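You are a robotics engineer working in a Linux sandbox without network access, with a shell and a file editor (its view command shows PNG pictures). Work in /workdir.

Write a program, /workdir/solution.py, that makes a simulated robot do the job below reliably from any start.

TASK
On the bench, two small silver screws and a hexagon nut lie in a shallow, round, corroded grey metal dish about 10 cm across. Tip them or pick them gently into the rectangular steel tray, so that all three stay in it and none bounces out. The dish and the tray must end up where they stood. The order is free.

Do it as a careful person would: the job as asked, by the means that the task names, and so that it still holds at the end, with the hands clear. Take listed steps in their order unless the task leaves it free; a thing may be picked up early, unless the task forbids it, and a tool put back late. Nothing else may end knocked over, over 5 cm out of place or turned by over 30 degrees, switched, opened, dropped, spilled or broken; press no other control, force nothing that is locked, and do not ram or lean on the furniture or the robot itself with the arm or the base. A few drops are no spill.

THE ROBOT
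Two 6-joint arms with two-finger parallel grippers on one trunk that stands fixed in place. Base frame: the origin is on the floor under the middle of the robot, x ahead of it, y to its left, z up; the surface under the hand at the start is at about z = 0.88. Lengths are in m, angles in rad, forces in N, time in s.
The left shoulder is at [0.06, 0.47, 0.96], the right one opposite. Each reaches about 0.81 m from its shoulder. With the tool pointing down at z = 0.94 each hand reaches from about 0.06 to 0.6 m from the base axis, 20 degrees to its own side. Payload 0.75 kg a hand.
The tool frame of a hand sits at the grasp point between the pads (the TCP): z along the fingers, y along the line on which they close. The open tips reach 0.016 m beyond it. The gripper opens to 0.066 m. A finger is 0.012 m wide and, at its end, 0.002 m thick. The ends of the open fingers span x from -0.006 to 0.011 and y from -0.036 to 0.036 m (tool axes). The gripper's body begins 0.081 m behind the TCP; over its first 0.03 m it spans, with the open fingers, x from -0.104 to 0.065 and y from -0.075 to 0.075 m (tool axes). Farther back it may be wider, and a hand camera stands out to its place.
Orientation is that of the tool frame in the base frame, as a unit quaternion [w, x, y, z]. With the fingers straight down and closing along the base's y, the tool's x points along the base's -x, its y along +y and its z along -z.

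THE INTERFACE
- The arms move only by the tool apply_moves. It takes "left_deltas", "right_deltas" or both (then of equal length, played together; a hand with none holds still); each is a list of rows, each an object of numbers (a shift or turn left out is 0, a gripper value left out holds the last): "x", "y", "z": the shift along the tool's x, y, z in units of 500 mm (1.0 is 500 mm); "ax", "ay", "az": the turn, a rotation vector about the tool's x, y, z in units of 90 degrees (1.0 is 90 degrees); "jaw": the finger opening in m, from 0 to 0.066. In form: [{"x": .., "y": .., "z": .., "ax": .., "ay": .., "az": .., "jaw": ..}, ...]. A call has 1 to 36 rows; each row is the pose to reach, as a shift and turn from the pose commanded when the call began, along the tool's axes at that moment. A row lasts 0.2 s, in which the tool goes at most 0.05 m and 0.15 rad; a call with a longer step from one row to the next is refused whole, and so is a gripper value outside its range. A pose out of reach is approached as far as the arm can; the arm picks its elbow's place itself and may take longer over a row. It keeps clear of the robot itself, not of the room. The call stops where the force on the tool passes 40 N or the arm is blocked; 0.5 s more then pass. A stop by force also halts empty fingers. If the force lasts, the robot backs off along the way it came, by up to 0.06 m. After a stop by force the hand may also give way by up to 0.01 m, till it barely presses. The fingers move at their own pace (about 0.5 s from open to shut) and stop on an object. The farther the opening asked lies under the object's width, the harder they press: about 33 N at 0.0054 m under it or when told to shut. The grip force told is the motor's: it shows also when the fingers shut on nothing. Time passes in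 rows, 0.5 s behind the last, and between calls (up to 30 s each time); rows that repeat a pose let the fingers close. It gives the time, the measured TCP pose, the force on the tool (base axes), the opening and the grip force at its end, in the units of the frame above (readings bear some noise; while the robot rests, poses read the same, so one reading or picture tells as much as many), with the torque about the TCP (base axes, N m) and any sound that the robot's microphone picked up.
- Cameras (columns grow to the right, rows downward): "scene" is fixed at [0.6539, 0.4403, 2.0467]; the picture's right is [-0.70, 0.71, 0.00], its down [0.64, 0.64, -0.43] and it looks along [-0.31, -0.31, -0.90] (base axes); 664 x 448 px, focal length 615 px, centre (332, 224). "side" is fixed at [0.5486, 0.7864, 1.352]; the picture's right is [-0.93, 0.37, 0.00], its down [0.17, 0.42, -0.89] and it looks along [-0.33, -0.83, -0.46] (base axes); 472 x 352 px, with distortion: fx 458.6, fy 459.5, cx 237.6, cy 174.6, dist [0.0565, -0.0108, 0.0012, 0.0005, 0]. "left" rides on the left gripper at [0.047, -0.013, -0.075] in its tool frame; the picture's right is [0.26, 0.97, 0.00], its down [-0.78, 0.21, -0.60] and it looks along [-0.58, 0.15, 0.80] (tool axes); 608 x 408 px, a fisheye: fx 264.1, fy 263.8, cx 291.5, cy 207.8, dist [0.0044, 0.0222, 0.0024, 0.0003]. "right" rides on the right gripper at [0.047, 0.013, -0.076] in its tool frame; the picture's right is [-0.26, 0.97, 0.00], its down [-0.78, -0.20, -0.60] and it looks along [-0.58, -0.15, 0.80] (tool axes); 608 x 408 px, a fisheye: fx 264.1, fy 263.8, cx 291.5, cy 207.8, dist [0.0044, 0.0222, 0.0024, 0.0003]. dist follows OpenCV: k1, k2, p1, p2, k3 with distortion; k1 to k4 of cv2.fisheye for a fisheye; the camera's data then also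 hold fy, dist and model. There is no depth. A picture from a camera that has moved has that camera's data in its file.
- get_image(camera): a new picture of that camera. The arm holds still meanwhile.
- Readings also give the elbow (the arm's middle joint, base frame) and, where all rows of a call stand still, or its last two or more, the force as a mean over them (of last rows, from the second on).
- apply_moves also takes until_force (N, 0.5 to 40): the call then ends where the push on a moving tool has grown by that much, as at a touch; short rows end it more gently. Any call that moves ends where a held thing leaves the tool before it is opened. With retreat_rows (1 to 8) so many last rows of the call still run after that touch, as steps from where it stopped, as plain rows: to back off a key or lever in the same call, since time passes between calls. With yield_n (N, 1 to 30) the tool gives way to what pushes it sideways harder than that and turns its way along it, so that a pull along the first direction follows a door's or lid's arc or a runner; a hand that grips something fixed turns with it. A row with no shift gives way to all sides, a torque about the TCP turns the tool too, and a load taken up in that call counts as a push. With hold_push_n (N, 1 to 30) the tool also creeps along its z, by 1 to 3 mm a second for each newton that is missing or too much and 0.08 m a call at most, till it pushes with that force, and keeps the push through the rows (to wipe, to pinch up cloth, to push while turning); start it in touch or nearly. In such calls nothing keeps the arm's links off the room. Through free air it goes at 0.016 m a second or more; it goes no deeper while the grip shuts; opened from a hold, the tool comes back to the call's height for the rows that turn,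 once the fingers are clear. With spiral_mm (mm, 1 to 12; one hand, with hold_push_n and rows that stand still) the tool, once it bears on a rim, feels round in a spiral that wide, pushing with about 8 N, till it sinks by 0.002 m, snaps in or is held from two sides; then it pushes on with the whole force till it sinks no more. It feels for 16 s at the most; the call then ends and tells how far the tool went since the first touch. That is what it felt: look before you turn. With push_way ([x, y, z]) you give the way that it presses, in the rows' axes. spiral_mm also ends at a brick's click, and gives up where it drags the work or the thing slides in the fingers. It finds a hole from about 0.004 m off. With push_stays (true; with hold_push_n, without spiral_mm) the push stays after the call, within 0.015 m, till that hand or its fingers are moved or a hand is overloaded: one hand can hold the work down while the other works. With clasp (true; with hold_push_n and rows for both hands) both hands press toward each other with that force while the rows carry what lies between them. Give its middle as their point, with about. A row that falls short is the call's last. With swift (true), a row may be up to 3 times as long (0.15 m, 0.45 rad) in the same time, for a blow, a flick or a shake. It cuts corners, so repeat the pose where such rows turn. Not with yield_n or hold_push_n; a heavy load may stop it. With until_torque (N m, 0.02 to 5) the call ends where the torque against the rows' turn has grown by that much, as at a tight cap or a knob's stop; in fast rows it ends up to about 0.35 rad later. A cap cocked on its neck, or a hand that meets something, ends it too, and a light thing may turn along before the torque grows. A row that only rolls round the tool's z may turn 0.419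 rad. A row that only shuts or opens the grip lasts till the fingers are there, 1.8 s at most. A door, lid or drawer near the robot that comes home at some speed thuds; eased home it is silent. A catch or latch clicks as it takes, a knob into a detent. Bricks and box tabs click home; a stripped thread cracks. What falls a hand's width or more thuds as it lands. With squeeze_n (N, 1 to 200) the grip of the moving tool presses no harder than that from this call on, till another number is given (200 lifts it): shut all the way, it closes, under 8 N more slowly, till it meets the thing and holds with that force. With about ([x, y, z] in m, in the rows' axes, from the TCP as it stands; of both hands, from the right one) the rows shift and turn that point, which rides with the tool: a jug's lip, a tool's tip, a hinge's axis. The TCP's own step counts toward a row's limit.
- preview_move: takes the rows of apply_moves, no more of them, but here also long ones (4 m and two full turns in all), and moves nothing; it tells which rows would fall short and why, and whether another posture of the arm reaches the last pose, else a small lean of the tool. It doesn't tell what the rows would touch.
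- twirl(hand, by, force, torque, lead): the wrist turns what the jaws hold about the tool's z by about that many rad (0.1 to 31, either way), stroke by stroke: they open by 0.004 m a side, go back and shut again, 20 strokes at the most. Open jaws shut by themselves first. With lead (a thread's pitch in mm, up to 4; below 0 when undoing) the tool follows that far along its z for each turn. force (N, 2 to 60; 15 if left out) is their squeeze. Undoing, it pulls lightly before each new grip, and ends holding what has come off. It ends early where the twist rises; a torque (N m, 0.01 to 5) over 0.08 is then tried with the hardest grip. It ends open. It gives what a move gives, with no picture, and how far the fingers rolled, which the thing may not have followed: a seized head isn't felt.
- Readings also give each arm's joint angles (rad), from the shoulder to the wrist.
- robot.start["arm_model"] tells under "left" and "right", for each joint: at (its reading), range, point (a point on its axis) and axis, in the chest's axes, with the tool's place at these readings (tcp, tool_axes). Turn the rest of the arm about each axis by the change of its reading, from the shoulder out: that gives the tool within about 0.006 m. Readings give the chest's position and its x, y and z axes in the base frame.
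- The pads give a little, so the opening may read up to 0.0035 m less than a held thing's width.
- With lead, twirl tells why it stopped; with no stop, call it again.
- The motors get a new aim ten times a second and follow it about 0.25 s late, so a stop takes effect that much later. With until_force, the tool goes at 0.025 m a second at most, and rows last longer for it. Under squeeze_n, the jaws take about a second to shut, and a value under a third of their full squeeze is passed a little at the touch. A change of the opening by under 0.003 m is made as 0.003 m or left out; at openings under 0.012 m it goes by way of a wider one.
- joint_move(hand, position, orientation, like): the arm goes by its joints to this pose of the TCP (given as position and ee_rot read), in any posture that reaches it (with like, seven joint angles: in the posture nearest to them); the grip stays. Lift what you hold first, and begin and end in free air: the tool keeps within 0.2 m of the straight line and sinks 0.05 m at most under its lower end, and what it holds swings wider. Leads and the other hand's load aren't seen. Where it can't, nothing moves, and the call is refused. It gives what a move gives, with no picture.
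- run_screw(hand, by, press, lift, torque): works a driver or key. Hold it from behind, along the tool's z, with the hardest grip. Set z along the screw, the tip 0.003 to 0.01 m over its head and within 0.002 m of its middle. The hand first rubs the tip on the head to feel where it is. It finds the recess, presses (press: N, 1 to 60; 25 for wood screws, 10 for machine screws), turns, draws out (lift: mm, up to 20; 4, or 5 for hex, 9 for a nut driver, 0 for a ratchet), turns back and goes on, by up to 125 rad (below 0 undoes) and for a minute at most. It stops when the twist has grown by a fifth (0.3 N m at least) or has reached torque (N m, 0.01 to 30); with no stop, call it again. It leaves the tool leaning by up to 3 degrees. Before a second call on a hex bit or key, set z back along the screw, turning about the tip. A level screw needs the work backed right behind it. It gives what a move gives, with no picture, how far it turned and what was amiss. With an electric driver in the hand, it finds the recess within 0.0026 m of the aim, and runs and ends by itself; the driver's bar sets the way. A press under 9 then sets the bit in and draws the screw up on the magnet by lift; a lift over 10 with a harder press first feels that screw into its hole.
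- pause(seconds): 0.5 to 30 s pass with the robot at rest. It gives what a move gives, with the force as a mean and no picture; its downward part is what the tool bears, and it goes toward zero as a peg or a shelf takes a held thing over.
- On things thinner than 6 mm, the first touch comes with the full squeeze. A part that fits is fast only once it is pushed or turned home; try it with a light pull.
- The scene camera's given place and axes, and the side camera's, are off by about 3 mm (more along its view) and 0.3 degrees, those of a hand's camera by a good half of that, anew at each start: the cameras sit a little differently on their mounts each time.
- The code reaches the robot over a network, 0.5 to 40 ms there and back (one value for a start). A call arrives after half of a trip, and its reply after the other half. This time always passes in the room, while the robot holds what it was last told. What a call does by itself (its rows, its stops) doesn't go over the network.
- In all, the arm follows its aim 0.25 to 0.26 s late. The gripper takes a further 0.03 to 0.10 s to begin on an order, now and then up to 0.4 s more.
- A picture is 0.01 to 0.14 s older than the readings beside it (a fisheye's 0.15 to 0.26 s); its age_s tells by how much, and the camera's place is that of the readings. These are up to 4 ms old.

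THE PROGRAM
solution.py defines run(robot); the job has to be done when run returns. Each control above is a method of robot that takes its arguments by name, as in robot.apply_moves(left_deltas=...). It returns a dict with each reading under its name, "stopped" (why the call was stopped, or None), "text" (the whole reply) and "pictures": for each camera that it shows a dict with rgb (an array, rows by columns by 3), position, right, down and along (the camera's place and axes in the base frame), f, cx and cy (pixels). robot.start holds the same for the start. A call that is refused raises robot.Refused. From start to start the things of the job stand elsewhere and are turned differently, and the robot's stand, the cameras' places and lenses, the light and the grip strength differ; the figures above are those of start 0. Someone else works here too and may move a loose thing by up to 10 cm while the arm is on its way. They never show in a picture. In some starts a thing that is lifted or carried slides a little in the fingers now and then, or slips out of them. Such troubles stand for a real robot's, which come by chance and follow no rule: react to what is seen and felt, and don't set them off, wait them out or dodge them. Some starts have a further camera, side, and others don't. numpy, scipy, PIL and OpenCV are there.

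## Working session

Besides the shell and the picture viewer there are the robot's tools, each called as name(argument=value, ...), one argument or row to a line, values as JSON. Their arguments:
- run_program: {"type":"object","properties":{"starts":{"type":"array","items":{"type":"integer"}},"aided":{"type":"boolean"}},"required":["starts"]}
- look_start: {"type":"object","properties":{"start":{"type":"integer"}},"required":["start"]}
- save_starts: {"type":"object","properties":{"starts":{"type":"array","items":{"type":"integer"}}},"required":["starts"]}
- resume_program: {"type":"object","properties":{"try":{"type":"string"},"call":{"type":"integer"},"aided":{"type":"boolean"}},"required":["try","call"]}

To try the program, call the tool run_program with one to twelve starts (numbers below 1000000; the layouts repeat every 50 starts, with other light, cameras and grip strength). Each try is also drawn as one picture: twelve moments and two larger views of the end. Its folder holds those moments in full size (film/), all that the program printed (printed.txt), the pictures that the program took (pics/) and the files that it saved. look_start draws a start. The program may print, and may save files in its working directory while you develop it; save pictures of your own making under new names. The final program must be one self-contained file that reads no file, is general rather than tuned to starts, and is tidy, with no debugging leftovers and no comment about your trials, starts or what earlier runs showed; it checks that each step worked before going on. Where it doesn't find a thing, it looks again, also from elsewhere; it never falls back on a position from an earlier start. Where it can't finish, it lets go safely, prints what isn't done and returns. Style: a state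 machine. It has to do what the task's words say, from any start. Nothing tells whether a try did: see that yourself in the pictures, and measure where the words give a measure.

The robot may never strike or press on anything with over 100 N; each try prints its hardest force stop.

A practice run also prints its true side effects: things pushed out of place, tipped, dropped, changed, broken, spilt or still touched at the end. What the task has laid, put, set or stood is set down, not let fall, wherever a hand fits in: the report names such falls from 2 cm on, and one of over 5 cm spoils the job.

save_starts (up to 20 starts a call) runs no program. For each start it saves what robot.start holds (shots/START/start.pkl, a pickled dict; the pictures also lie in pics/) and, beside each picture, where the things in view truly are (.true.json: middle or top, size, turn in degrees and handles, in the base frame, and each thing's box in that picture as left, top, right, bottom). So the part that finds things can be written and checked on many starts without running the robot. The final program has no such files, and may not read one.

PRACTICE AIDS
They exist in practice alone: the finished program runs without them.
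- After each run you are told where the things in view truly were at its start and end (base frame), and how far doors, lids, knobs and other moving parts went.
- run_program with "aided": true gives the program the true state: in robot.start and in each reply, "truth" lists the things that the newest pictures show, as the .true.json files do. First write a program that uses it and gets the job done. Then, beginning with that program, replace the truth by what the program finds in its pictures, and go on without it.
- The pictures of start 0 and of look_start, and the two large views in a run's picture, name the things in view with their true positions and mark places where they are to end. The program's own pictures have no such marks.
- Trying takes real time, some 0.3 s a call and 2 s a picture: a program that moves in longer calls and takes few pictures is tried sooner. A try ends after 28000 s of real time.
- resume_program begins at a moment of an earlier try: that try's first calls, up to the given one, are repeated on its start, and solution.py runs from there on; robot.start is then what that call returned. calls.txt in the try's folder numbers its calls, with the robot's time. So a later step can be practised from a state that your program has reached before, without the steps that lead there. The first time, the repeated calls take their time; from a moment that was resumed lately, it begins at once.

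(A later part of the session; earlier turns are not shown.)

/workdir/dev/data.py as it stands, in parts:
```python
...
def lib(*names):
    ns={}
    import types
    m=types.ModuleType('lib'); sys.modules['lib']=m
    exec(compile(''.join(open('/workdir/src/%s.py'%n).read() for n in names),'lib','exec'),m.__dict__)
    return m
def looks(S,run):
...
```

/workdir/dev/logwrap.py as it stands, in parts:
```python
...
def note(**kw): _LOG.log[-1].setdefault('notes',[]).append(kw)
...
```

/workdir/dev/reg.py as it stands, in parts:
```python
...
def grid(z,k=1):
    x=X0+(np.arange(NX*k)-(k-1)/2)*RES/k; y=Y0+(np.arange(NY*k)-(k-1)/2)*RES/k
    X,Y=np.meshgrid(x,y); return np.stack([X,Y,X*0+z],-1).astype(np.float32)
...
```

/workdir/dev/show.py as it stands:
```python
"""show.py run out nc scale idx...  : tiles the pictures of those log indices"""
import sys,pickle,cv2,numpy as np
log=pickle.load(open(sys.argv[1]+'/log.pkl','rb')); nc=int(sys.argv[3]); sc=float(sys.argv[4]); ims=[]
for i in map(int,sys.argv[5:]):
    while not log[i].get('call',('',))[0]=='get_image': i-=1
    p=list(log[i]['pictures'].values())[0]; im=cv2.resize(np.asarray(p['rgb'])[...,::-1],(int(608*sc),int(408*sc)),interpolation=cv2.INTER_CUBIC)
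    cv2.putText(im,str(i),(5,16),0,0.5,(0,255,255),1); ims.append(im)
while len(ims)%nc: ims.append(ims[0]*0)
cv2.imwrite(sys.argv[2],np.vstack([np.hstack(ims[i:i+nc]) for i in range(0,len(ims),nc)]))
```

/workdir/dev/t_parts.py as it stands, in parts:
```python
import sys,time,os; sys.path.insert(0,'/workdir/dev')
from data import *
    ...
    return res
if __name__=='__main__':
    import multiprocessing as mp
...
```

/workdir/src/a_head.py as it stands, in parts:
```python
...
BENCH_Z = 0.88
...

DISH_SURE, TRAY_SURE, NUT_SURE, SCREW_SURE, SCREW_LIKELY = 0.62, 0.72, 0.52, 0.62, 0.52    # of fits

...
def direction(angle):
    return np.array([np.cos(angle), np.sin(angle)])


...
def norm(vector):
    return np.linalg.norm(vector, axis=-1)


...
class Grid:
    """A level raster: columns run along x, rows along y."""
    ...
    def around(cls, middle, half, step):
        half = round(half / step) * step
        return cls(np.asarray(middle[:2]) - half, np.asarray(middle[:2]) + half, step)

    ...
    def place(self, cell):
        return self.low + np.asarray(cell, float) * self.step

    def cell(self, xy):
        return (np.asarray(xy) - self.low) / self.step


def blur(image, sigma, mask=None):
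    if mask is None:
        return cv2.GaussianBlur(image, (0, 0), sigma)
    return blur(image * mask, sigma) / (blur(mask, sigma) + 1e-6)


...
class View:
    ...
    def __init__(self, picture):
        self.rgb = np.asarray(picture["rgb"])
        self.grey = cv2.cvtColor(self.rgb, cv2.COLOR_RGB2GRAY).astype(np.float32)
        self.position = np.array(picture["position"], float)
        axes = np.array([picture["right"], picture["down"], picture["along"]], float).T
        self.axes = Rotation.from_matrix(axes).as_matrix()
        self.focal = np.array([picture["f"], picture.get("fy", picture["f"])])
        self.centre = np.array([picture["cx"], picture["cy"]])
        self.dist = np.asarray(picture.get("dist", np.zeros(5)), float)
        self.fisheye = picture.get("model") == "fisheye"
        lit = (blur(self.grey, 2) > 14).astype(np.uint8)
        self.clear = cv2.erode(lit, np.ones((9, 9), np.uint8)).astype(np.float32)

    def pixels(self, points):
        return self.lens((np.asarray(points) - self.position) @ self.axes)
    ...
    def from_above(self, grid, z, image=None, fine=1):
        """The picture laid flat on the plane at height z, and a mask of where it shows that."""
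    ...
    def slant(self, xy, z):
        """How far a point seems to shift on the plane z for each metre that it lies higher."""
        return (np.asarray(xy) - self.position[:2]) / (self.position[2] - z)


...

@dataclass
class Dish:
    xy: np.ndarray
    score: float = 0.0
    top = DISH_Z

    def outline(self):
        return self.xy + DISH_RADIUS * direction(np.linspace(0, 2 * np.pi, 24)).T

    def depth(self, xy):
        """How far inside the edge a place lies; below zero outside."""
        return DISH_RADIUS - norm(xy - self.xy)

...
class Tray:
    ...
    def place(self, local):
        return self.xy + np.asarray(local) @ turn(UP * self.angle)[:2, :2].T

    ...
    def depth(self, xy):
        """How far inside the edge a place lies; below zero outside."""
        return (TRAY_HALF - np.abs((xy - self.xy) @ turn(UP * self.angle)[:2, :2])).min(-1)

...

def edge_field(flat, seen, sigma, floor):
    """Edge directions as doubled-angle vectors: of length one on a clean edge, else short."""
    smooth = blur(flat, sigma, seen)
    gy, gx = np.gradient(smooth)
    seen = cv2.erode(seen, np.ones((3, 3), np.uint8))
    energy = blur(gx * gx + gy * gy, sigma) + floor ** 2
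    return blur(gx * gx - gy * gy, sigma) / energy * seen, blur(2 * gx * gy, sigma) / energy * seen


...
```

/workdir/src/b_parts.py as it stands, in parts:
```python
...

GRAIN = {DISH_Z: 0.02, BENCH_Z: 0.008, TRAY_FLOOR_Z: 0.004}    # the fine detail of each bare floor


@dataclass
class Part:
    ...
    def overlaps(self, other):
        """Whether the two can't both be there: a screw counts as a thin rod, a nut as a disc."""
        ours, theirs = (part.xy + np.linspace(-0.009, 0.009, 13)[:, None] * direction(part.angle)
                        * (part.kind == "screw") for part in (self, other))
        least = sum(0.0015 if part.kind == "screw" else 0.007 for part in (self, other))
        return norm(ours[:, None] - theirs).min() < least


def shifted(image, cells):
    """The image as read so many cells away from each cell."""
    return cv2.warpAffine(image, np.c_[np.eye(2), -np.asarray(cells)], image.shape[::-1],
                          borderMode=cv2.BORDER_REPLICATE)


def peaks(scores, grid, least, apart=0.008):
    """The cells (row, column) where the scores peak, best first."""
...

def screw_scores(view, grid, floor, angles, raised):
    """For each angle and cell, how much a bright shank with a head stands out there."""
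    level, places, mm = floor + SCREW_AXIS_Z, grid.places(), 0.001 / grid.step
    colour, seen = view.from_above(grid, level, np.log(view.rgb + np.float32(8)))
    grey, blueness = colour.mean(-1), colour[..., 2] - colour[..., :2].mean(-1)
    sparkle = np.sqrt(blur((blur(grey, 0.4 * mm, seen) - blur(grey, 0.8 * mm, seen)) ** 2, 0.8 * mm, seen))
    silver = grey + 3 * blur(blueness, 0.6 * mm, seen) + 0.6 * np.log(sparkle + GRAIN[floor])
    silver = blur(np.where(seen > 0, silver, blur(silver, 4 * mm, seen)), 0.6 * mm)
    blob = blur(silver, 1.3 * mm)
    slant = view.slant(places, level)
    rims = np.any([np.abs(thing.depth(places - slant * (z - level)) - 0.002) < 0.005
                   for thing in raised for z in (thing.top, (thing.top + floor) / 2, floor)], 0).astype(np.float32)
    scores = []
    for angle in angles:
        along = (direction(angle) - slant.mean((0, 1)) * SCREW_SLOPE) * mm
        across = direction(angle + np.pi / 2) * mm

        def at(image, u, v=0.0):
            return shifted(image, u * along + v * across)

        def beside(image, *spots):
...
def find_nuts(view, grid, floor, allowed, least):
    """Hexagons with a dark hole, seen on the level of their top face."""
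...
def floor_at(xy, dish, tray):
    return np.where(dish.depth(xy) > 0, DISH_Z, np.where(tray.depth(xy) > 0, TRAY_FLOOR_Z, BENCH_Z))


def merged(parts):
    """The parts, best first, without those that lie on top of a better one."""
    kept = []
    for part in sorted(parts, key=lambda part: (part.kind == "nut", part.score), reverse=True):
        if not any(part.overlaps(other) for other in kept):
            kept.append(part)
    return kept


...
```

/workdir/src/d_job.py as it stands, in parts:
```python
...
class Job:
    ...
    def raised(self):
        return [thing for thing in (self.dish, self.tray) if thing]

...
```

```bash
cd /workdir && cat > /tmp/a.py <<'E'
import pickle,numpy as np
np.set_printoptions(precision=3,suppress=True,linewidth=200)
log=pickle.load(open('runs/011_start106/log.pkl','rb'))
for i in list(range(8,34))+list(range(44,56)):
    o=log[i]; print(i,o['call'][0],np.array(o.get('right_position',[0])),np.array(o.get('right_contact_force',[0])),np.array(o.get('right_joint angles',[0])),o.get('right_gripper_width'),(o.get('stopped') or '')[:30])
for t in log[0]['truth']: print(t['name'],t.get('centre'),t.get('size'))
E
python /tmp/a.py; python dev/show.py runs/011_start106 /tmp/a.png 2 1 10 18 25 46
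```

```text
8 apply_moves [ 0.269 -0.646  1.143] [ 4.6 -3.9  2.5] [-0.698 -0.297  0.     1.604 -0.002  1.761  0.002] 0.0661 
9 pause [ 0.269 -0.646  1.143] [ 4.5 -3.2  1. ] [-0.698 -0.298  0.     1.604 -0.002  1.761  0.002] 0.0661 
10 get_image [0] [0] [0] None 
11 joint_move [ 0.269 -0.646  1.143] [ 3.2 -4.4  2.6] [-0.7   -0.298  0.     1.606 -0.002  1.761  0.002] 0.0661 
12 joint_move [ 0.484 -0.06   0.988] [-22.3 -22.   -7.2] [0.768 0.742 0.    0.693 0.002 1.475 0.   ] 0.0661 
13 apply_moves [ 0.488 -0.055  1.   ] [28.9 26.9  9.7] [ 0.77   0.742  0.     0.66  -0.002  1.47  -0.005] 0.0661 
14 pause [ 0.488 -0.056  0.998] [16.3 15.8  9.6] [ 0.77   0.74   0.     0.667 -0.002  1.464 -0.005] 0.0661 stopped (right hand): the forc
15 get_image [0] [0] [0] None 
16 apply_moves [ 0.505 -0.041  0.92 ] [4.3 4.  6.4] [ 0.824  0.667  0.     1.122 -0.23   0.88   0.34 ] 0.0339 
17 pause [ 0.505 -0.041  0.92 ] [3.7 3.8 5.1] [ 0.824  0.667  0.     1.122 -0.23   0.88   0.34 ] 0.0339 
18 get_image [0] [0] [0] None 
19 apply_moves [ 0.503 -0.041  0.941] [ 3.5  3.4 -6.4] [ 0.826  0.668  0.     1.04  -0.209  0.988  0.307] 0.0339 
20 apply_moves [ 0.463 -0.045  0.981] [-21.8 -24.4  -9.8] [ 0.831  0.714  0.     0.764 -0.054  1.436 -0.049] 0.0661 
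21 pause [ 0.463 -0.045  0.982] [-20.  -22.9  -8.5] [ 0.831  0.714  0.     0.763 -0.054  1.436 -0.049] 0.0661 
22 get_image [0] [0] [0] None 
23 apply_moves [ 0.507 -0.041  0.923] [3.9 4.7 6.1] [ 0.822  0.67   0.     1.105 -0.225  0.894  0.333] 0.0339 
24 pause [ 0.506 -0.041  0.922] [3.7 2.9 6.9] [ 0.822  0.672  0.     1.107 -0.225  0.894  0.333] 0.0339 
25 get_image [0] [0] [0] None 
26 apply_moves [ 0.505 -0.039  0.944] [-1.3 -2.3 -7.8] [ 0.824  0.672  0.     1.025 -0.202  0.995  0.3  ] 0.0339 
27 apply_moves [ 0.461 -0.048  0.982] [-22.4 -23.8  -8.4] [ 0.831  0.7    0.     0.785 -0.054  1.433 -0.051] 0.0661 
28 pause [ 0.461 -0.048  0.982] [-18.6 -22.   -8.9] [ 0.831  0.7    0.     0.784 -0.054  1.433 -0.051] 0.0661 
29 get_image [0] [0] [0] None 
30 apply_moves [ 0.506 -0.042  0.922] [4.4 4.1 6.9] [ 0.82   0.667  0.     1.114 -0.225  0.89   0.328] 0.0339 
31 pause [ 0.506 -0.042  0.922] [3.7 3.3 6.2] [ 0.82   0.668  0.     1.114 -0.225  0.89   0.328] 0.0339 
32 get_image [0] [0] [0] None 
33 apply_moves [ 0.504 -0.042  0.94 ] [-1.8 -3.1 -8.4] [ 0.822  0.668  0.     1.042 -0.204  0.986  0.298] 0.0339 
44 apply_moves [ 0.464 -0.058  0.922] [3.9 4.3 6. ] [ 0.888  0.534  0.     1.349 -0.367  0.836  0.625] 0.0238 
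45 pause [ 0.463 -0.058  0.922] [2.6 3.5 6.4] [ 0.888  0.536  0.     1.351 -0.367  0.836  0.627] 0.0238 
46 get_image [0] [0] [0] None 
47 apply_moves [ 0.465 -0.054  0.923] [4.6 4.9 4.3] [ 0.89   0.536  0.     1.353 -0.375  0.812  0.627] 0.0238 
48 apply_moves [ 0.466 -0.053  0.911] [ 3.5  5.5 15.9] [ 0.894  0.552  0.     1.372 -0.398  0.775  0.649] 0.0238 
49 apply_moves [ 0.462 -0.056  0.911] [11.6 13.9  0.9] [ 0.894  0.546  0.     1.372 -0.382  0.799  0.637] 0.0241 
50 apply_moves [ 0.463 -0.055  0.911] [7.9 9.8 4.2] [ 0.892  0.545  0.     1.379 -0.391  0.78   0.646] 0.0238 
51 apply_moves [ 0.462 -0.055  0.914] [ 4.8  5.7 -1.1] [ 0.894  0.545  0.     1.363 -0.375  0.806  0.628] 0.0238 
52 apply_moves [ 0.462 -0.054  0.911] [10.1 14.1  6.1] [ 0.894  0.543  0.     1.384 -0.389  0.775  0.644] 0.0238 
53 apply_moves [ 0.462 -0.054  0.911] [-4.2 -2.3  4.7] [ 0.892  0.541  0.     1.386 -0.384  0.771  0.635] 0.0238 
54 apply_moves [ 0.465 -0.055  0.911] [-1.8 -3.2  6. ] [ 0.887  0.543  0.     1.384 -0.382  0.766  0.637] 0.0084 
55 apply_moves [ 0.461 -0.056  0.923] [5.1 6.4 2.2] [ 0.892  0.534  0.     1.346 -0.361  0.843  0.609] 0.0 stopped in row 5 (right hand):
loose screw [0.487, -0.003, 0.896] [0.01, 0.01, 0.022]
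steel parts tray [0.501, 0.21, 0.891] [0.15, 0.1, 0.022]
loose screw [0.468, -0.057, 0.896] [0.01, 0.01, 0.022]
large nut [0.505, -0.04, 0.896] [0.022, 0.022, 0.008]
corroded end plate [0.48, -0.03, 0.886] [0.104, 0.104, 0.012]
fitted regulator [0.641, 0.25, 1.022] [0.061, 0.087, 0.028]
shaft nut [0.665, 0.03, 1.026] [0.017, 0.017, 0.009]
ribbed pulley [0.665, 0.03, 1.017] [0.06, 0.06, 0.024]
pulley-up alternator [0.665, 0.03, 0.956] [0.2, 0.135, 0.152]
upper right drawer [0.441, -0.198, 0.736] None
clean alternator [0.67, 0.25, 0.956] [0.204, 0.136, 0.152]
upper middle drawer [0.441, 0.327, 0.736] None
bright rotor [0.663, -0.11, 0.929] [0.098, 0.098, 0.15]
```

View /tmp/a.png

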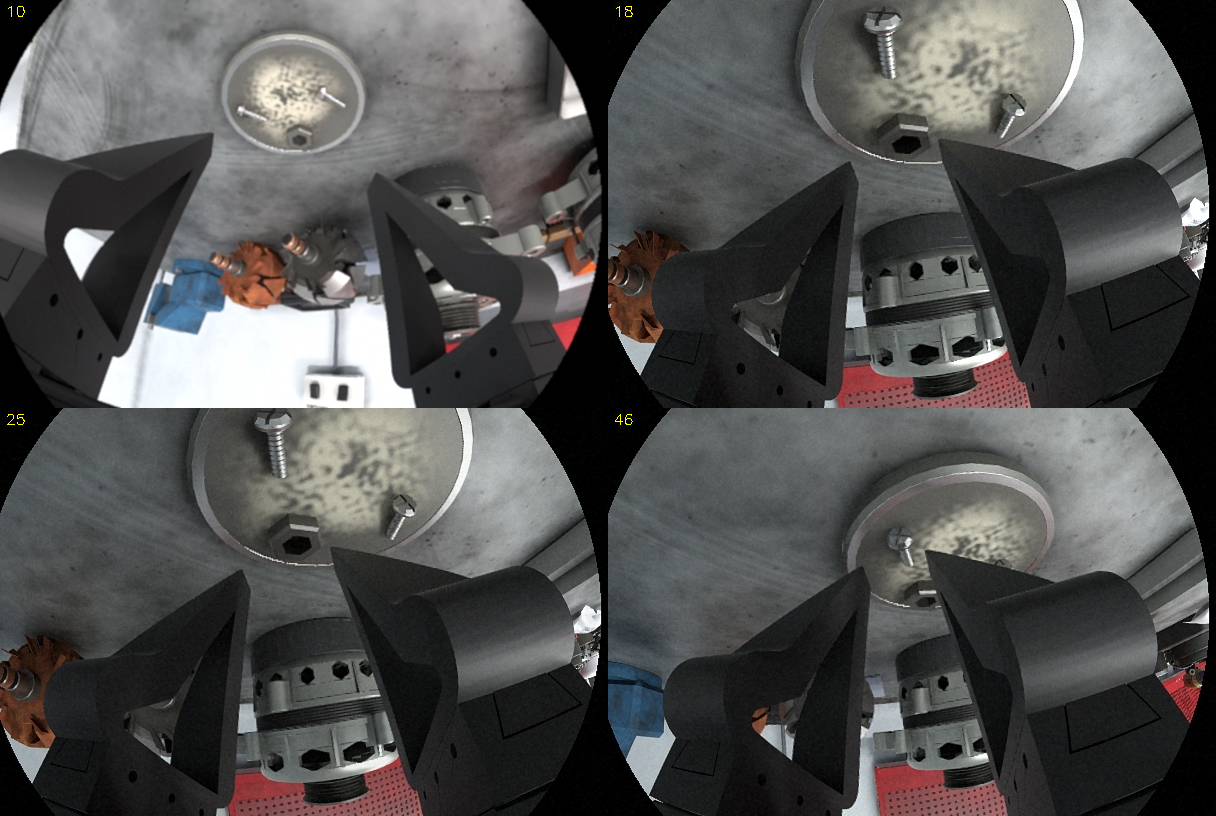

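```bash
cd /workdir && cat dev/data.py; cat > /tmp/a.py <<'E'
import pickle,numpy as np,glob
np.set_printoptions(precision=3,suppress=True,linewidth=200)
R=[]
for run in sorted(glob.glob('runs/0[01][01789]*')):
    log=pickle.load(open(run+'/log.pkl','rb'))
    for i,o in enumerate(log[1:]):
        for s in('left','right'):
            if s+'_position' in o and o[s+'_position'][2]>.935 and o[s+'_position'][2]<1.12:
                R.append((o[s+'_joint angles'][3],np.linalg.norm(o[s+'_contact_force']),o[s+'_joint angles'][5]))
R=np.array(R); np.save('/tmp/R.npy',R)
for a in np.arange(.5,2.2,.1):
    m=(R[:,0]>=a)&(R[:,0]<a+.1)
    if m.any(): print('%.1f'%a,m.sum(),np.percentile(R[m,1],[50,90,99,100]))
E
python /tmp/a.py
```

```text
import pickle,sys,glob,numpy as np,cv2
sys.path.insert(0,'/workdir')
def lib(*names):
    ns={}
    import types
    m=types.ModuleType('lib'); sys.modules['lib']=m
    exec(compile(''.join(open('/workdir/src/%s.py'%n).read() for n in names),'lib','exec'),m.__dict__)
    return m
def looks(S,run):
    log=pickle.load(open(run+'/log.pkl','rb')); out=[]
    for i,o in enumerate(log):
        for n in o.get('notes',[]):
            if n['kind']=='look' and n['ok']:
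                v=S.View(o['pictures'][n['side']]); v.position,v.axes=n['pose']
                v.clear=np.unpackbits(n['clear'])[:v.grey.size].reshape(v.grey.shape).astype(np.float32)
                v.idx=i; v.note=n; v.truth=o.get('truth',[]); out.append(v)
    return log,out
0.5 12 [31.09  33.254 33.345 33.347]
0.6 545 [28.963 34.065 36.619 40.656]
0.7 565 [27.631 32.41  35.35  37.926]
0.8 91 [25.508 29.834 34.609 35.304]
0.9 137 [ 9.435 26.346 27.628 28.076]
1.0 158 [10.158 25.47  28.11  29.31 ]
1.1 140 [ 9.326 23.225 25.045 25.602]
1.2 154 [ 8.838 21.2   24.219 25.877]
1.3 110 [17.105 20.601 22.505 22.638]
1.4 239 [14.896 18.379 21.842 22.953]
1.5 246 [14.585 18.087 19.386 21.473]
1.6 129 [15.188 18.55  19.724 19.981]
1.7 123 [13.124 16.985 18.397 18.498]
1.8 96 [13.143 16.637 18.988 19.56 ]
1.9 101 [14.251 16.011 18.149 18.474]
2.0 98 [13.346 15.834 17.534 17.88 ]
2.1 80 [13.39  16.129 17.191 17.518]
```

```bash
cd /workdir && cat > /tmp/a.py <<'E'
import sys; sys.path.insert(0,'dev')
from data import *
np.set_printoptions(precision=3,suppress=True,linewidth=200)
S=lib('a_head','b_parts')
log,vs=looks(S,'runs/011_start106')
ims=[]
for v in vs:
    if v.idx in(10,18,22,25,32,39):
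        (_,D,_),(_,T,a)=v.note['raised']; D=S.Dish(D); T=S.Tray(T,a)
        xy=np.array([.505,-.038]); g=S.Grid.around(xy,.028,.0007)
        n=S.find_nuts(v,g,S.DISH_Z,1,.1)
        print(v.idx,[(p.xy,round(p.score,2)) for p in n[:2]],v.note['error'],v.note['lens'])
        f,s=v.from_above(S.Grid.around(xy,.028,.0002),S.DISH_Z+.008,v.rgb.astype(np.float32)); ims.append((f[...,::-1]*(.5+.5*s[...,None])).astype(np.uint8))
cv2.imwrite('/tmp/a.png',np.hstack(ims))
R=[]
for run in sorted(glob.glob('runs/00[89]*')):
    log=pickle.load(open(run+'/log.pkl','rb'))
    e=[(o['left_joint angles'][3],np.linalg.norm(o['left_contact_force'])) for o in log if 'left_position' in o and o['left_position'][2]<.945]
    e=np.array(e); print(run,e[:,0].min(),e[:,1].max())
E
python /tmp/a.py
```

```text
10 [(array([ 0.504, -0.038]), 0.76)] [ 0.001  0.003 -0.001  0.043 -0.034 -0.054] [ 0.048 -0.013 -0.076]
18 [(array([ 0.504, -0.039]), 0.36), (array([ 0.501, -0.05 ]), 0.17)] [ 0.001 -0.003  0.     0.053  0.041 -0.062] [ 0.047  0.012 -0.074]
22 [(array([ 0.504, -0.038]), 0.7), (array([ 0.511, -0.048]), 0.17)] [-0.001  0.     0.002  0.044  0.041 -0.049] [ 0.047  0.012 -0.074]
25 [(array([ 0.504, -0.039]), 0.37)] [ 0.    -0.003  0.     0.053  0.042 -0.062] [ 0.047  0.012 -0.074]
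32 [(array([ 0.505, -0.04 ]), 0.36), (array([ 0.5  , -0.048]), 0.11)] [ 0.001 -0.003  0.     0.053  0.042 -0.061] [ 0.047  0.013 -0.074]
39 [(array([ 0.504, -0.039]), 0.36), (array([ 0.501, -0.049]), 0.13)] [ 0.001 -0.003  0.     0.053  0.041 -0.062] [ 0.047  0.013 -0.074]
runs/008_start63 0.698 28.582861998057506
runs/008_start65 0.712 30.52228693921869
runs/008_start66 0.721 32.917624458639175
runs/008_start67 0.7 26.383707093583343
runs/008_start68 0.756 25.61308259464292
runs/008_start73 0.752 17.168867172880102
runs/009_start64 0.677 30.413483851739183
runs/009_start69 0.735 26.095785100280082
runs/009_start70 0.988 16.078868119367108
runs/009_start71 1.021 16.4359362374037
runs/009_start72 0.744 21.572204337990126
runs/009_start74 0.698 19.9346432122574
runs/009_start75 1.011 21.78187319768435
runs/009_start76 0.691 29.668501815898964
runs/009_start77 0.658 32.861527657733745
runs/009_start78 0.698 27.172780498138206
runs/009_start79 0.75 26.06223321206377
runs/009_start80 0.74 15.541878908291622
```

View /tmp/a.png

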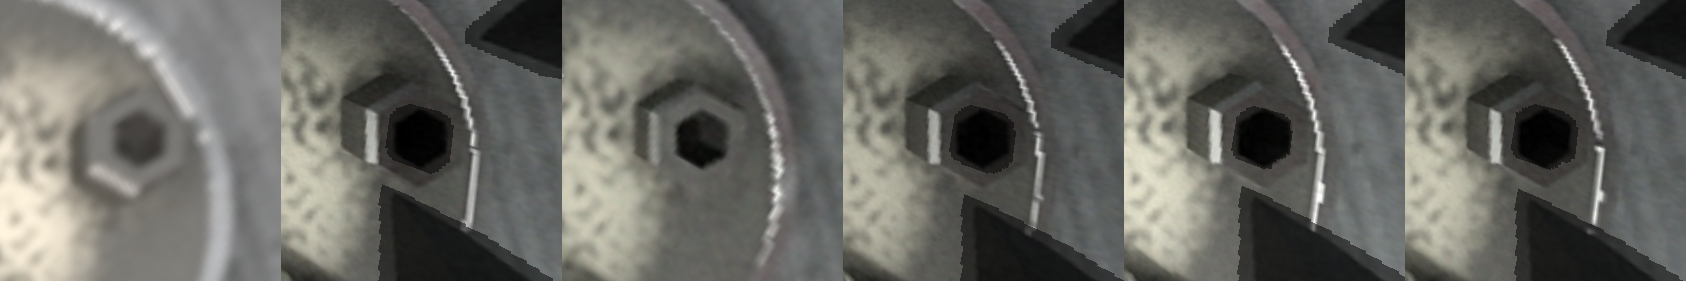

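```bash
cd /workdir && cat > /tmp/a.py <<'E'
import sys; sys.path.insert(0,'dev')
from data import *
np.set_printoptions(precision=3,suppress=True,linewidth=200)
S=lib('a_head','b_parts')
ims=[]
for run in sorted(glob.glob('runs/0[01][01789]*')):
    log,vs=looks(S,run); n=0; last=None
    for v in vs:
        for t in v.truth:
            if t['name'] in('loose screw','large nut'):
                z=t['centre'][2]; xy=np.array(t['centre'][:2])
                for fl in (.880,.884,.892):
                    if abs(z-fl-.011)<.0012 and not (abs(z-.896)<.0012) and np.linalg.norm(v.note['place'][:2]-xy)<.09 and v.note['width']>.03:
                        key=(round(xy[0],2),round(xy[1],2)); n=n+1 if key==last else 1; last=key
                        if n>4: continue
                        f,s=v.from_above(S.Grid.around(xy,.035,.00035),fl+.004,v.rgb.astype(np.float32)); im=np.ascontiguousarray((f[...,::-1]*(.5+.5*s[...,None])).astype(np.uint8))
                        cv2.putText(im,'%s %d %s %.3f'%(run[-3:],v.idx,t['name'][-3:],z),(3,14),0,.45,(0,255,255)); ims.append(im)
print(len(ims))
while len(ims)%7: ims.append(ims[0]*0)
cv2.imwrite('/tmp/a.png',np.vstack([np.hstack(ims[i:i+7]) for i in range(0,len(ims),7)]))
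E
python /tmp/a.py; cut -c1-160 runs/011_start107/out.txt | tail -22
```

```text
16
57 pick -> carry width 0.0218 tipz 0.9217
The drop at [0.433 0.193 0.921]
The screw slipped out of the fingers.
70 check_tray -> check_dish 428 269 0.98 nut 0.85
73 check_dish -> approach screw(477 -51) 0.84 | left screw 0.84 ang 10 open 34 tilt 33 cost 0.30 rel 0.884 cost 0.12
76 approach -> pick | left screw 0.93 ang 8 open 34 tilt 33 cost 0.32 rel 0.884 cost 0.12
   lowered in 2 calls [1.4 0.  0.7]
81 pick -> carry width 0.0218 tipz 0.9291
84 carry -> set_down width 0.0216 tipz 0.9245
   lowered in 2 calls [0.2 1.3 1.6]
88 set_down -> check_tray
97 check_tray -> check_dish 428 269 0.98 nut 0.86 screw 0.94
106 check_dish -> search_bench 
112 search_bench -> approach screw(398 173) 0.90 | left screw 0.90 ang 210 open 24 tilt 30 cost 0.78 rel 0.884 cost 0.16
115 approach -> pick | left screw 0.96 ang 206 open 24 tilt 30 cost 0.58 rel 0.884 cost 0.16
   lowered in 2 calls [-0.7 -0.2  0.3]
120 pick -> carry width 0.0086 tipz 0.9193
The drop at [0.415 0.224 0.919]
The screw slipped out of the fingers.
127 check_tray -> check_dish 428 269 0.98 nut 0.81 screw 0.94 screw 0.68
130 check_dish -> None 
Done: both screws and the nut lie in the tray.
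```

View /tmp/a.png

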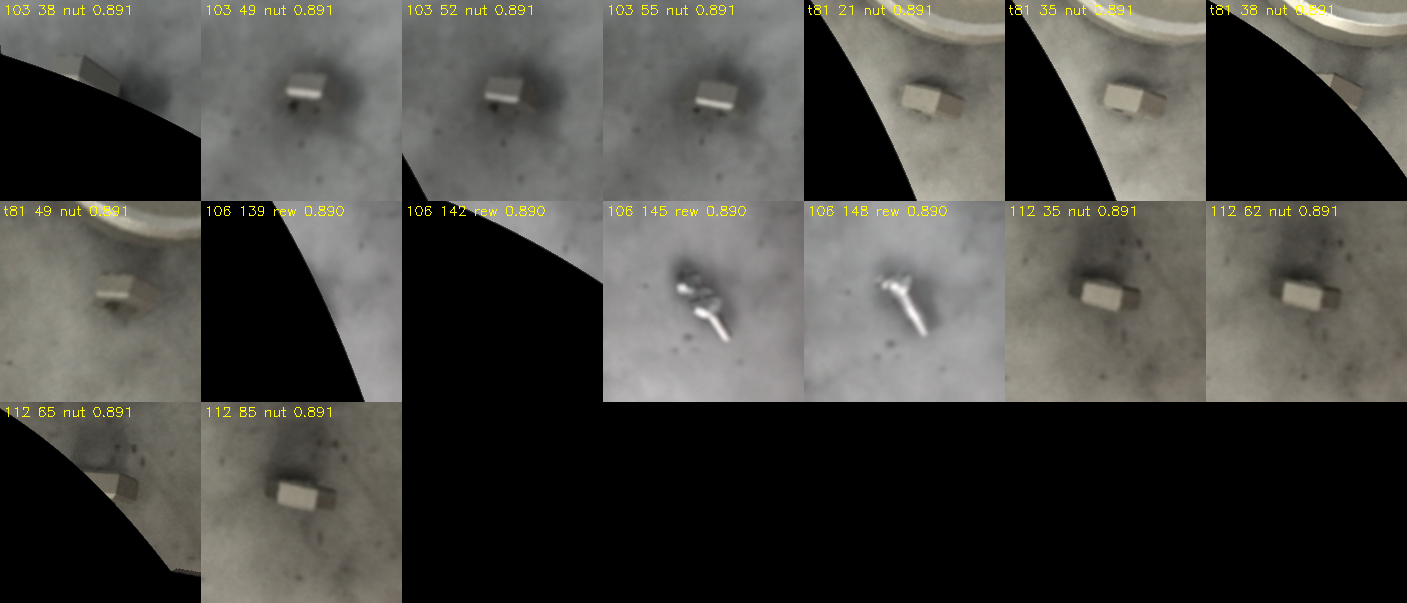

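```bash
cd /workdir && cat > dev/t_lump.py <<'E'
import sys,os; sys.path.insert(0,'/workdir/dev')
from data import *
np.set_printoptions(precision=3,suppress=True,linewidth=200)
S=lib('a_head','b_parts')
def pairs():
    if os.path.exists('/tmp/pairs.pkl'): return pickle.load(open('/tmp/pairs.pkl','rb'))
    out=[]
    for run in sorted(glob.glob('runs/01*')):
        log,vs=looks(S,run); k=0
        for a,b in zip(vs,vs[1:]):
            if min(a.note['width'],b.note['width'])<.05 or b.idx-a.idx>4: continue
            base=np.linalg.norm(a.position-b.position)
            if not .035<base<.2: continue
            tr={}
            for o in log[:b.idx+1]:
                for t in o.get('truth',[]): tr[t['name']]=np.array(t['centre'])
            (_,D,_),(_,T,an)=b.note['raised']; D=S.Dish(D); T=S.Tray(T,an)
            aim=lambda v:v.position[:2]+(v.position[2]-.88)*np.tan(np.arccos(-v.note['axes'][2,2])+.24)*(lambda h:h/np.linalg.norm(h))(-v.note['axes'][:2,0])
            if np.linalg.norm(aim(a)-aim(b))>.1: continue
            k+=1
            if k>16: continue
            off=D.xy-tr['corroded end plate'][:2]
            parts=[(t['name'],np.array(t['centre'])+[*off,0]) for t in b.truth+a.truth if t['name'] in('loose screw','large nut')]
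            def slim(v):
                import copy; v=copy.copy(v); v.truth=None; v.note=None; v.clear=v.clear.astype(np.uint8); v.grey=None; return v
            out.append((run[-3:],b.idx,slim(a),slim(b),D,T,(aim(a)+aim(b))/2,parts,base))
    pickle.dump(out,open('/tmp/pairs.pkl','wb')); return out
def ready(v):
    import copy; v=copy.copy(v); v.grey=cv2.cvtColor(v.rgb,cv2.COLOR_RGB2GRAY).astype(np.float32); v.clear=v.clear.astype(np.float32); return v
def change(views,grid,floor,raised):
    bands,both=[],1
    for view in views:
        flat,seen=view.from_above(grid,floor,np.log(view.grey+8))
        places=grid.places()
        for thing in raised:
            if floor==S.BENCH_Z:
                for z in (floor,(floor+thing.top)/2,thing.top): seen*=thing.depth(places-view.slant(places,floor)*(z-floor))<-.003
        if floor==S.DISH_Z: seen*=raised[0].depth(places)>.007
        if floor==S.TRAY_FLOOR_Z: seen*=(raised[1].depth(places)>.008)&(raised[1].depth(places-view.slant(places,floor)*.018)>.005)
        both=both*seen; bands.append(flat)
    d=bands[0]-bands[1]
    d=(S.blur(d,1.0,both)-S.blur(d,4,both))*both
    return np.sqrt(S.blur(d*d,5)),both,bands
if __name__=='__main__':
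    P=pairs(); print(len(P)); R=[]
    for run,idx,a,b,D,T,mid,parts,base in P:
        a,b=ready(a),ready(b)
        for name,fl in(('bench',S.BENCH_Z),('dish',S.DISH_Z),('tray',S.TRAY_FLOOR_Z)):
            g=S.Grid.around(mid,.1,.001); pl=g.places()
            c,both,fls=change((a,b),g,fl,(D,T))
            ok=(S.norm(pl-mid)<.085)&(pl[...,0]<D.xy[0]+.09)&(pl[...,0]>D.xy[0]-.17)&(both>0)
            c=c*ok
            def crop(xy,txt):
                gg=S.Grid.around(xy,.025,.0005); im=np.vstack([v.from_above(gg,fl,v.rgb.astype(np.float32))[0][...,::-1] for v in(a,b)]).astype(np.uint8); im=np.ascontiguousarray(im); cv2.putText(im,txt,(1,10),0,.35,(0,255,255)); cv2.putText(im,'%s %d'%(run,idx),(1,198),0,.35,(0,255,255)); return im
            done=[]
            for n,p in parts:
                if any(np.linalg.norm(p[:2]-q)<.003 for q in done): continue
                done.append(p[:2]); cell=g.cell(p[:2]).round().astype(int)
                near=S.norm(pl-p[:2])<.03
                if (cell>12).all() and (cell<188).all() and ok[cell[1]-8:cell[1]+9,cell[0]-8:cell[0]+9].all():
                    kind=n[-3:]+('edge' if p[2]-fl>.009 else ''); m=c*(S.norm(pl-p[:2])<.02); r,cc=np.unravel_index(m.argmax(),m.shape)
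                    sl=(a.slant(p[:2],fl)+b.slant(p[:2],fl))/2
                    R.append((name,kind,m.max(),base,crop(p[:2],'%.3f b%.2f'%(m.max(),base)),g.place((cc,r))-sl*.008-p[:2]))
            for n,p in parts: c=c*(S.norm(pl-p[:2])>.035)
            if (ok.sum()>1500): r,cc=np.unravel_index(c.argmax(),c.shape); R.append((name,'false',c.max(),base,crop(g.place((cc,r)),'%.3f b%.2f'%(c.max(),base)),np.zeros(2)))
    rows=[]
    for k in sorted({r[:2] for r in R}):
        l=sorted([r for r in R if r[:2]==k],key=lambda r:r[2]*(-1 if k[1]=='false' else 1))
        print(k,len(l),np.percentile([r[2] for r in l],[0,10,50,90,98,100]),1000*np.mean([r[5] for r in l],0),1000*np.std([r[5] for r in l],0))
        if k[1] in('false','nutedge') : ims=[r[4] for r in l[:15]]; rows.append(np.hstack(ims+[ims[0]*0]*(15-len(ims))))
    cv2.imwrite('/tmp/a.png',np.vstack(rows))
E
OMP_NUM_THREADS=1 python dev/t_lump.py
```

```text
144
('bench', 'false') 144 [0.007 0.012 0.015 0.032 0.077 0.22 ] [0. 0.] [0. 0.]
('bench', 'nut') 16 [0.033 0.058 0.132 0.221 0.246 0.25 ] [-0.436  2.021] [2.094 1.236]
('bench', 'nutedge') 4 [0.164 0.169 0.187 0.261 0.283 0.289] [ 3.36  -1.138] [3.062 0.941]
('bench', 'rew') 52 [0.037 0.057 0.129 0.234 0.277 0.289] [-3.651 -2.268] [3.3   4.305]
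('bench', 'rewedge') 1 [0.124 0.124 0.124 0.124 0.124 0.124] [-2.386 -6.708] [0. 0.]
('dish', 'false') 38 [0.013 0.018 0.028 0.042 0.046 0.05 ] [0. 0.] [0. 0.]
('dish', 'nut') 6 [0.183 0.184 0.238 0.272 0.273 0.273] [2.605 2.546] [1.155 0.829]
('tray', 'false') 77 [0.01  0.017 0.027 0.04  0.087 0.137] [0. 0.] [0. 0.]
('tray', 'nut') 22 [0.07  0.083 0.132 0.202 0.213 0.215] [0.507 2.279] [2.548 2.429]
('tray', 'nutedge') 2 [0.184 0.188 0.206 0.223 0.226 0.227] [ 3.418 -1.876] [0.573 0.002]
('tray', 'rew') 37 [0.093 0.107 0.124 0.167 0.189 0.227] [-4.425 -6.623] [2.761 2.361]
```

View /tmp/a.png

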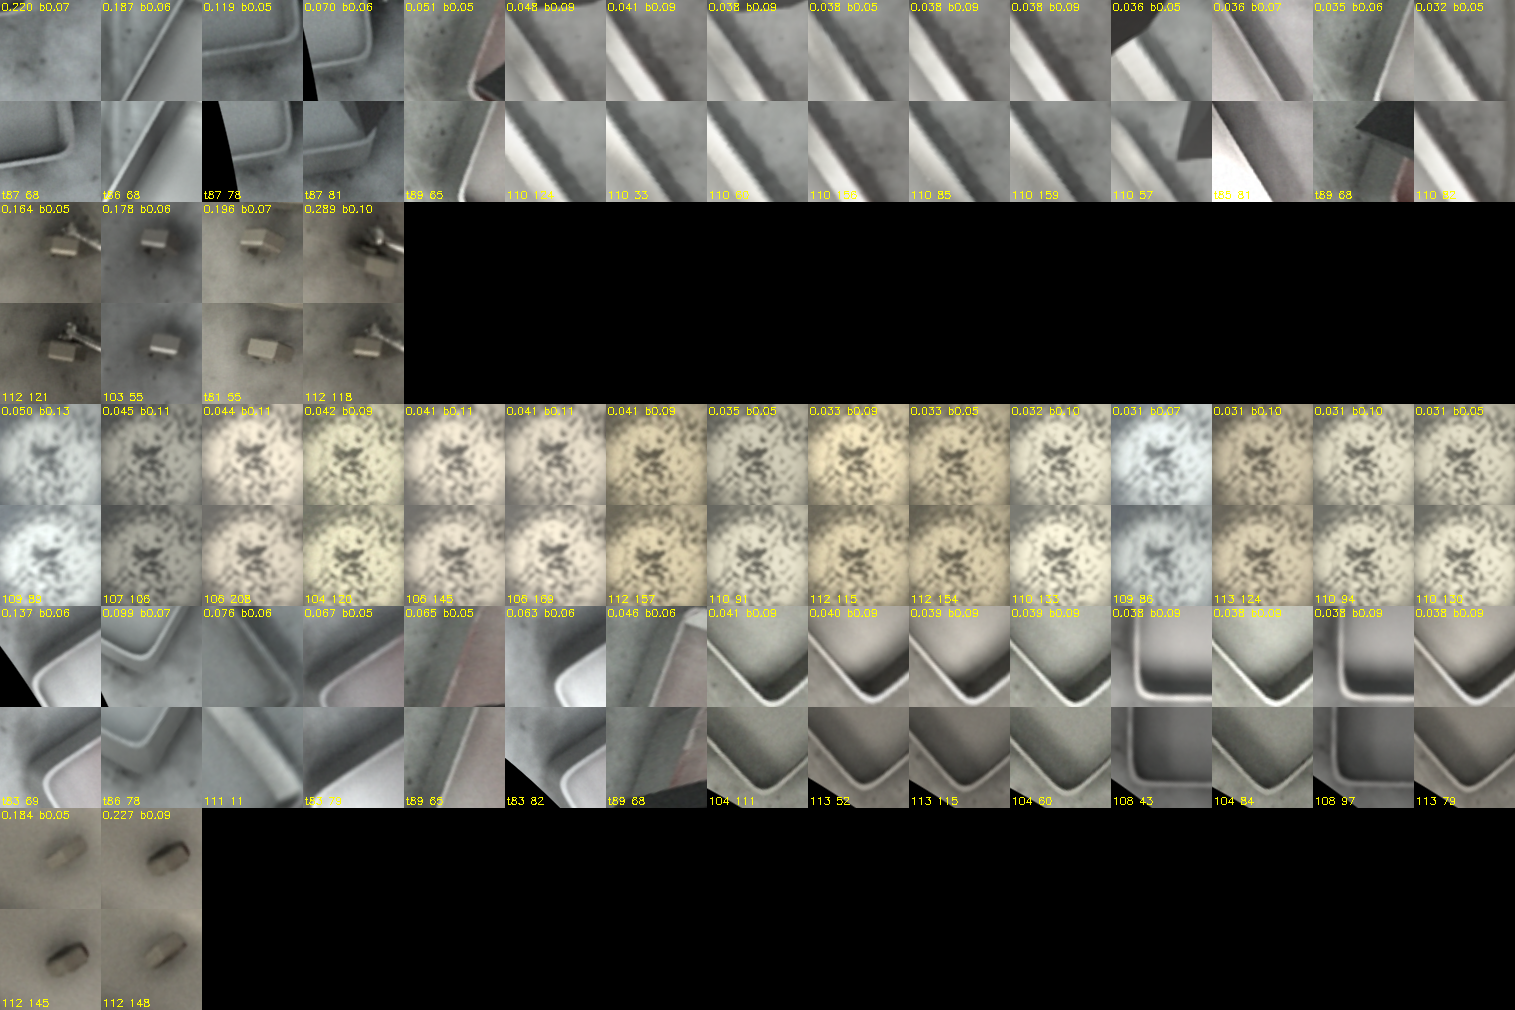

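```bash
cd /workdir && mkdir -p old && cp -r src old/src_011 && python - <<'E'
import re
def sub(path,old,new):
    s=open(path).read(); assert s.count(old)==1,(path,old,s.count(old)); open(path,'w').write(s.replace(old,new))
A,B,C,D=('src/%s.py'%n for n in('a_head','b_parts','c_arm','d_job'))
sub(A,'''        lit = (blur(self.grey, 2) > 14).astype(np.uint8)
        self.clear''','''        lit = (blur(self.grey, 2) > 14).astype(np.uint8)
        if lit.any():    # only the corners outside the lens's circle are blind, not dark things
            cv2.fillConvexPoly(lit, cv2.convexHull(cv2.findNonZero(lit)), 1)
        self.clear''')
sub(A,'''def edge_field(flat''','''@dataclass
class Backdrop:
    """The tall things at the back of the bench, taken as one wall."""
    x: float
    top = BENCH_Z + 0.17

    def gap(self, xy):
        return self.x - xy[..., 0]


def edge_field(flat''')
sub(B,'''def screw_scores(view''','''def near_rims(view, places, level, floor, raised):
    """Which places on that level the walls of the dish and the tray seem to cover."""
    slant = view.slant(places, level)
    return np.any([np.abs(thing.depth(places - slant * (z - level)) - 0.002) < 0.005
                   for thing in raised for z in (thing.top, (thing.top + floor) / 2, floor)], 0)


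def screw_scores(view''')
sub(B,'''    rims = np.any([np.abs(thing.depth(places - slant * (z - level)) - 0.002) < 0.005
                   for thing in raised for z in (thing.top, (thing.top + floor) / 2, floor)], 0).astype(np.float32)
''','''    rims = near_rims(view, places, level, floor, raised).astype(np.float32)
''')
sub(B,'''def merged(parts):
    """The parts, best first, without those that lie on top of a better one."""
    kept = []
    for part in sorted(parts, key=lambda part: (part.kind == "nut", part.score), reverse=True):''','''def merged(parts):
    """The parts, best first, without those that lie on top of a better one."""
    kept = []
    for part in sorted(parts, key=lambda part: (list(GIRTH).index(part.kind), -part.score)):''')
sub(B,'''        least = sum(0.0015 if part.kind == "screw" else 0.007 for part in (self, other))
        return norm(ours[:, None] - theirs).min() < least''','''        return norm(ours[:, None] - theirs).min() < GIRTH[self.kind] + GIRTH[other.kind]''')
sub(B,'''a screw counts as a thin rod, a nut as a disc."""''','''a screw counts as a thin rod, the rest as discs."""''')
sub(B,'''    # the fine detail of each bare floor
''','''    # the fine detail of each bare floor
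GIRTH = {"nut": 0.007, "screw": 0.0015, "lump": 0.012}    # the kinds of part, the surest first
''')
s=open(B).read()
s+='''

def find_lumps(views, middle, radius, floor, dish, tray):
    """Parts in odd poses, such as a nut on edge: small spots that differ between two views."""
    grid = Grid.around(middle, radius + 0.035, 0.001)
    places = grid.places()
    flats, shown = [], (floor_at(places, dish, tray) == floor).astype(np.float32)
    for view in views:
        flat, seen = view.from_above(grid, floor, np.log(view.grey + 8))
        flats.append(flat)
        shown *= seen * ~near_rims(view, places, floor, floor, (dish, tray))
    change = flats[0] - flats[1]
    change = np.sqrt(blur(((blur(change, 1, shown) - blur(change, 4, shown)) * shown) ** 2, 5))
    around = np.max([shifted(change, 26 * way) for way in direction(np.radians(np.arange(0, 360, 15))).T], 0)
    scores = 9 * (change - around) * (norm(places - middle) < radius)
    spots = [(grid.place((col, row)), float(scores[row, col])) for row, col in peaks(scores, grid, SURE, 0.025)]
    return [Part("lump", xy - sum(view.slant(xy, floor) for view in views) * 0.005, floor, 0.0, score)
            for xy, score in spots]
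'''
open(B,'w').write(s)
for p in(A,B,D):
    s=open(p).read().replace('SCREW_SURE','SURE').replace('SCREW_LIKELY','LIKELY'); open(p,'w').write(s)
sub(A,'DISH_SURE, TRAY_SURE, NUT_SURE, SURE, LIKELY = 0.62, 0.72, 0.52, 0.62, 0.52    # of fits','DISH_SURE, TRAY_SURE, SURE, LIKELY = 0.62, 0.72, 0.62, 0.52    # scores of fits; the last two, of parts')
sub(B,'NUT_SURE','LIKELY')
E
cat > dev/t_lump2.py <<'E'
from t_lump import *
R=[]
for run,idx,a,b,D,T,mid,parts,base in pairs():
    a,b=ready(a),ready(b); S.SURE=.2
    for name,fl in(('bench',S.BENCH_Z),('dish',S.DISH_Z),('tray',S.TRAY_FLOOR_Z)):
        for l in S.find_lumps((a,b),mid,.085,fl,D,T):
            if not D.xy[0]-.175<l.xy[0]<D.xy[0]+.1: continue
            m=[(n,p) for n,p in parts if S.norm(p[:2]-l.xy)<.02]
            R.append((name,m[0][0][-3:]+('edge' if m[0][1][2]-fl>.009 else '') if m else 'false',l.score,l.xy-m[0][1][:2] if m else np.zeros(2),run,idx))
for k in sorted({r[:2] for r in R}):
    l=[r for r in R if r[:2]==k]; print(k,len(l),np.percentile([r[2] for r in l],[0,10,50,90,100]),1000*np.mean([r[3] for r in l],0),1000*np.std([r[3] for r in l],0),[(r[4],r[5],round(r[2],2)) for r in l if k[1]=='false' and r[2]>.4])
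E
cd dev && cd .. && OMP_NUM_THREADS=1 PYTHONPATH=dev python dev/t_lump2.py
```

```text
Traceback (most recent call last):
  File "/workdir/dev/t_lump2.py", line 1, in <module>
    from t_lump import *
  File "/workdir/dev/t_lump.py", line 2, in <module>
    from data import *
  File "/workdir/dev/data.py", line 1, in <module>
    import pickle,sys,glob,numpy as np,cv2
ModuleNotFoundError: No module named 'cv2'
```

```bash
cd /workdir && OMP_NUM_THREADS=1 python dev/t_lump2.py
```

```text
('bench', 'false') 2 [0.292 0.347 0.568 0.789 0.844] [0. 0.] [0. 0.] [('t87', 68, 0.84)]
('bench', 'nut') 19 [0.216 0.409 1.07  1.699 2.05 ] [-1.753  1.414] [3.467 2.383] []
('bench', 'nutedge') 2 [1.487 1.497 1.537 1.577 1.587] [ 0.159 -0.363] [1.079 0.422] []
('bench', 'rew') 80 [0.239 0.384 0.953 1.787 2.291] [-3.06  -0.621] [4.811 5.2  ] []
('dish', 'nut') 6 [1.473 1.494 1.9   2.166 2.167] [-0.     3.256] [1.238 0.997] []
('tray', 'false') 5 [0.202 0.205 0.241 0.328 0.353] [0. 0.] [0. 0.] []
('tray', 'nut') 23 [0.438 0.588 0.972 1.605 1.734] [-0.48   1.632] [2.443 2.495] []
('tray', 'nutedge') 2 [1.215 1.244 1.358 1.472 1.5  ] [ 0.272 -1.128] [0.139 0.555] []
('tray', 'rew') 37 [0.349 0.709 0.887 1.301 1.714] [-4.874 -5.624] [2.538 2.875] []
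```

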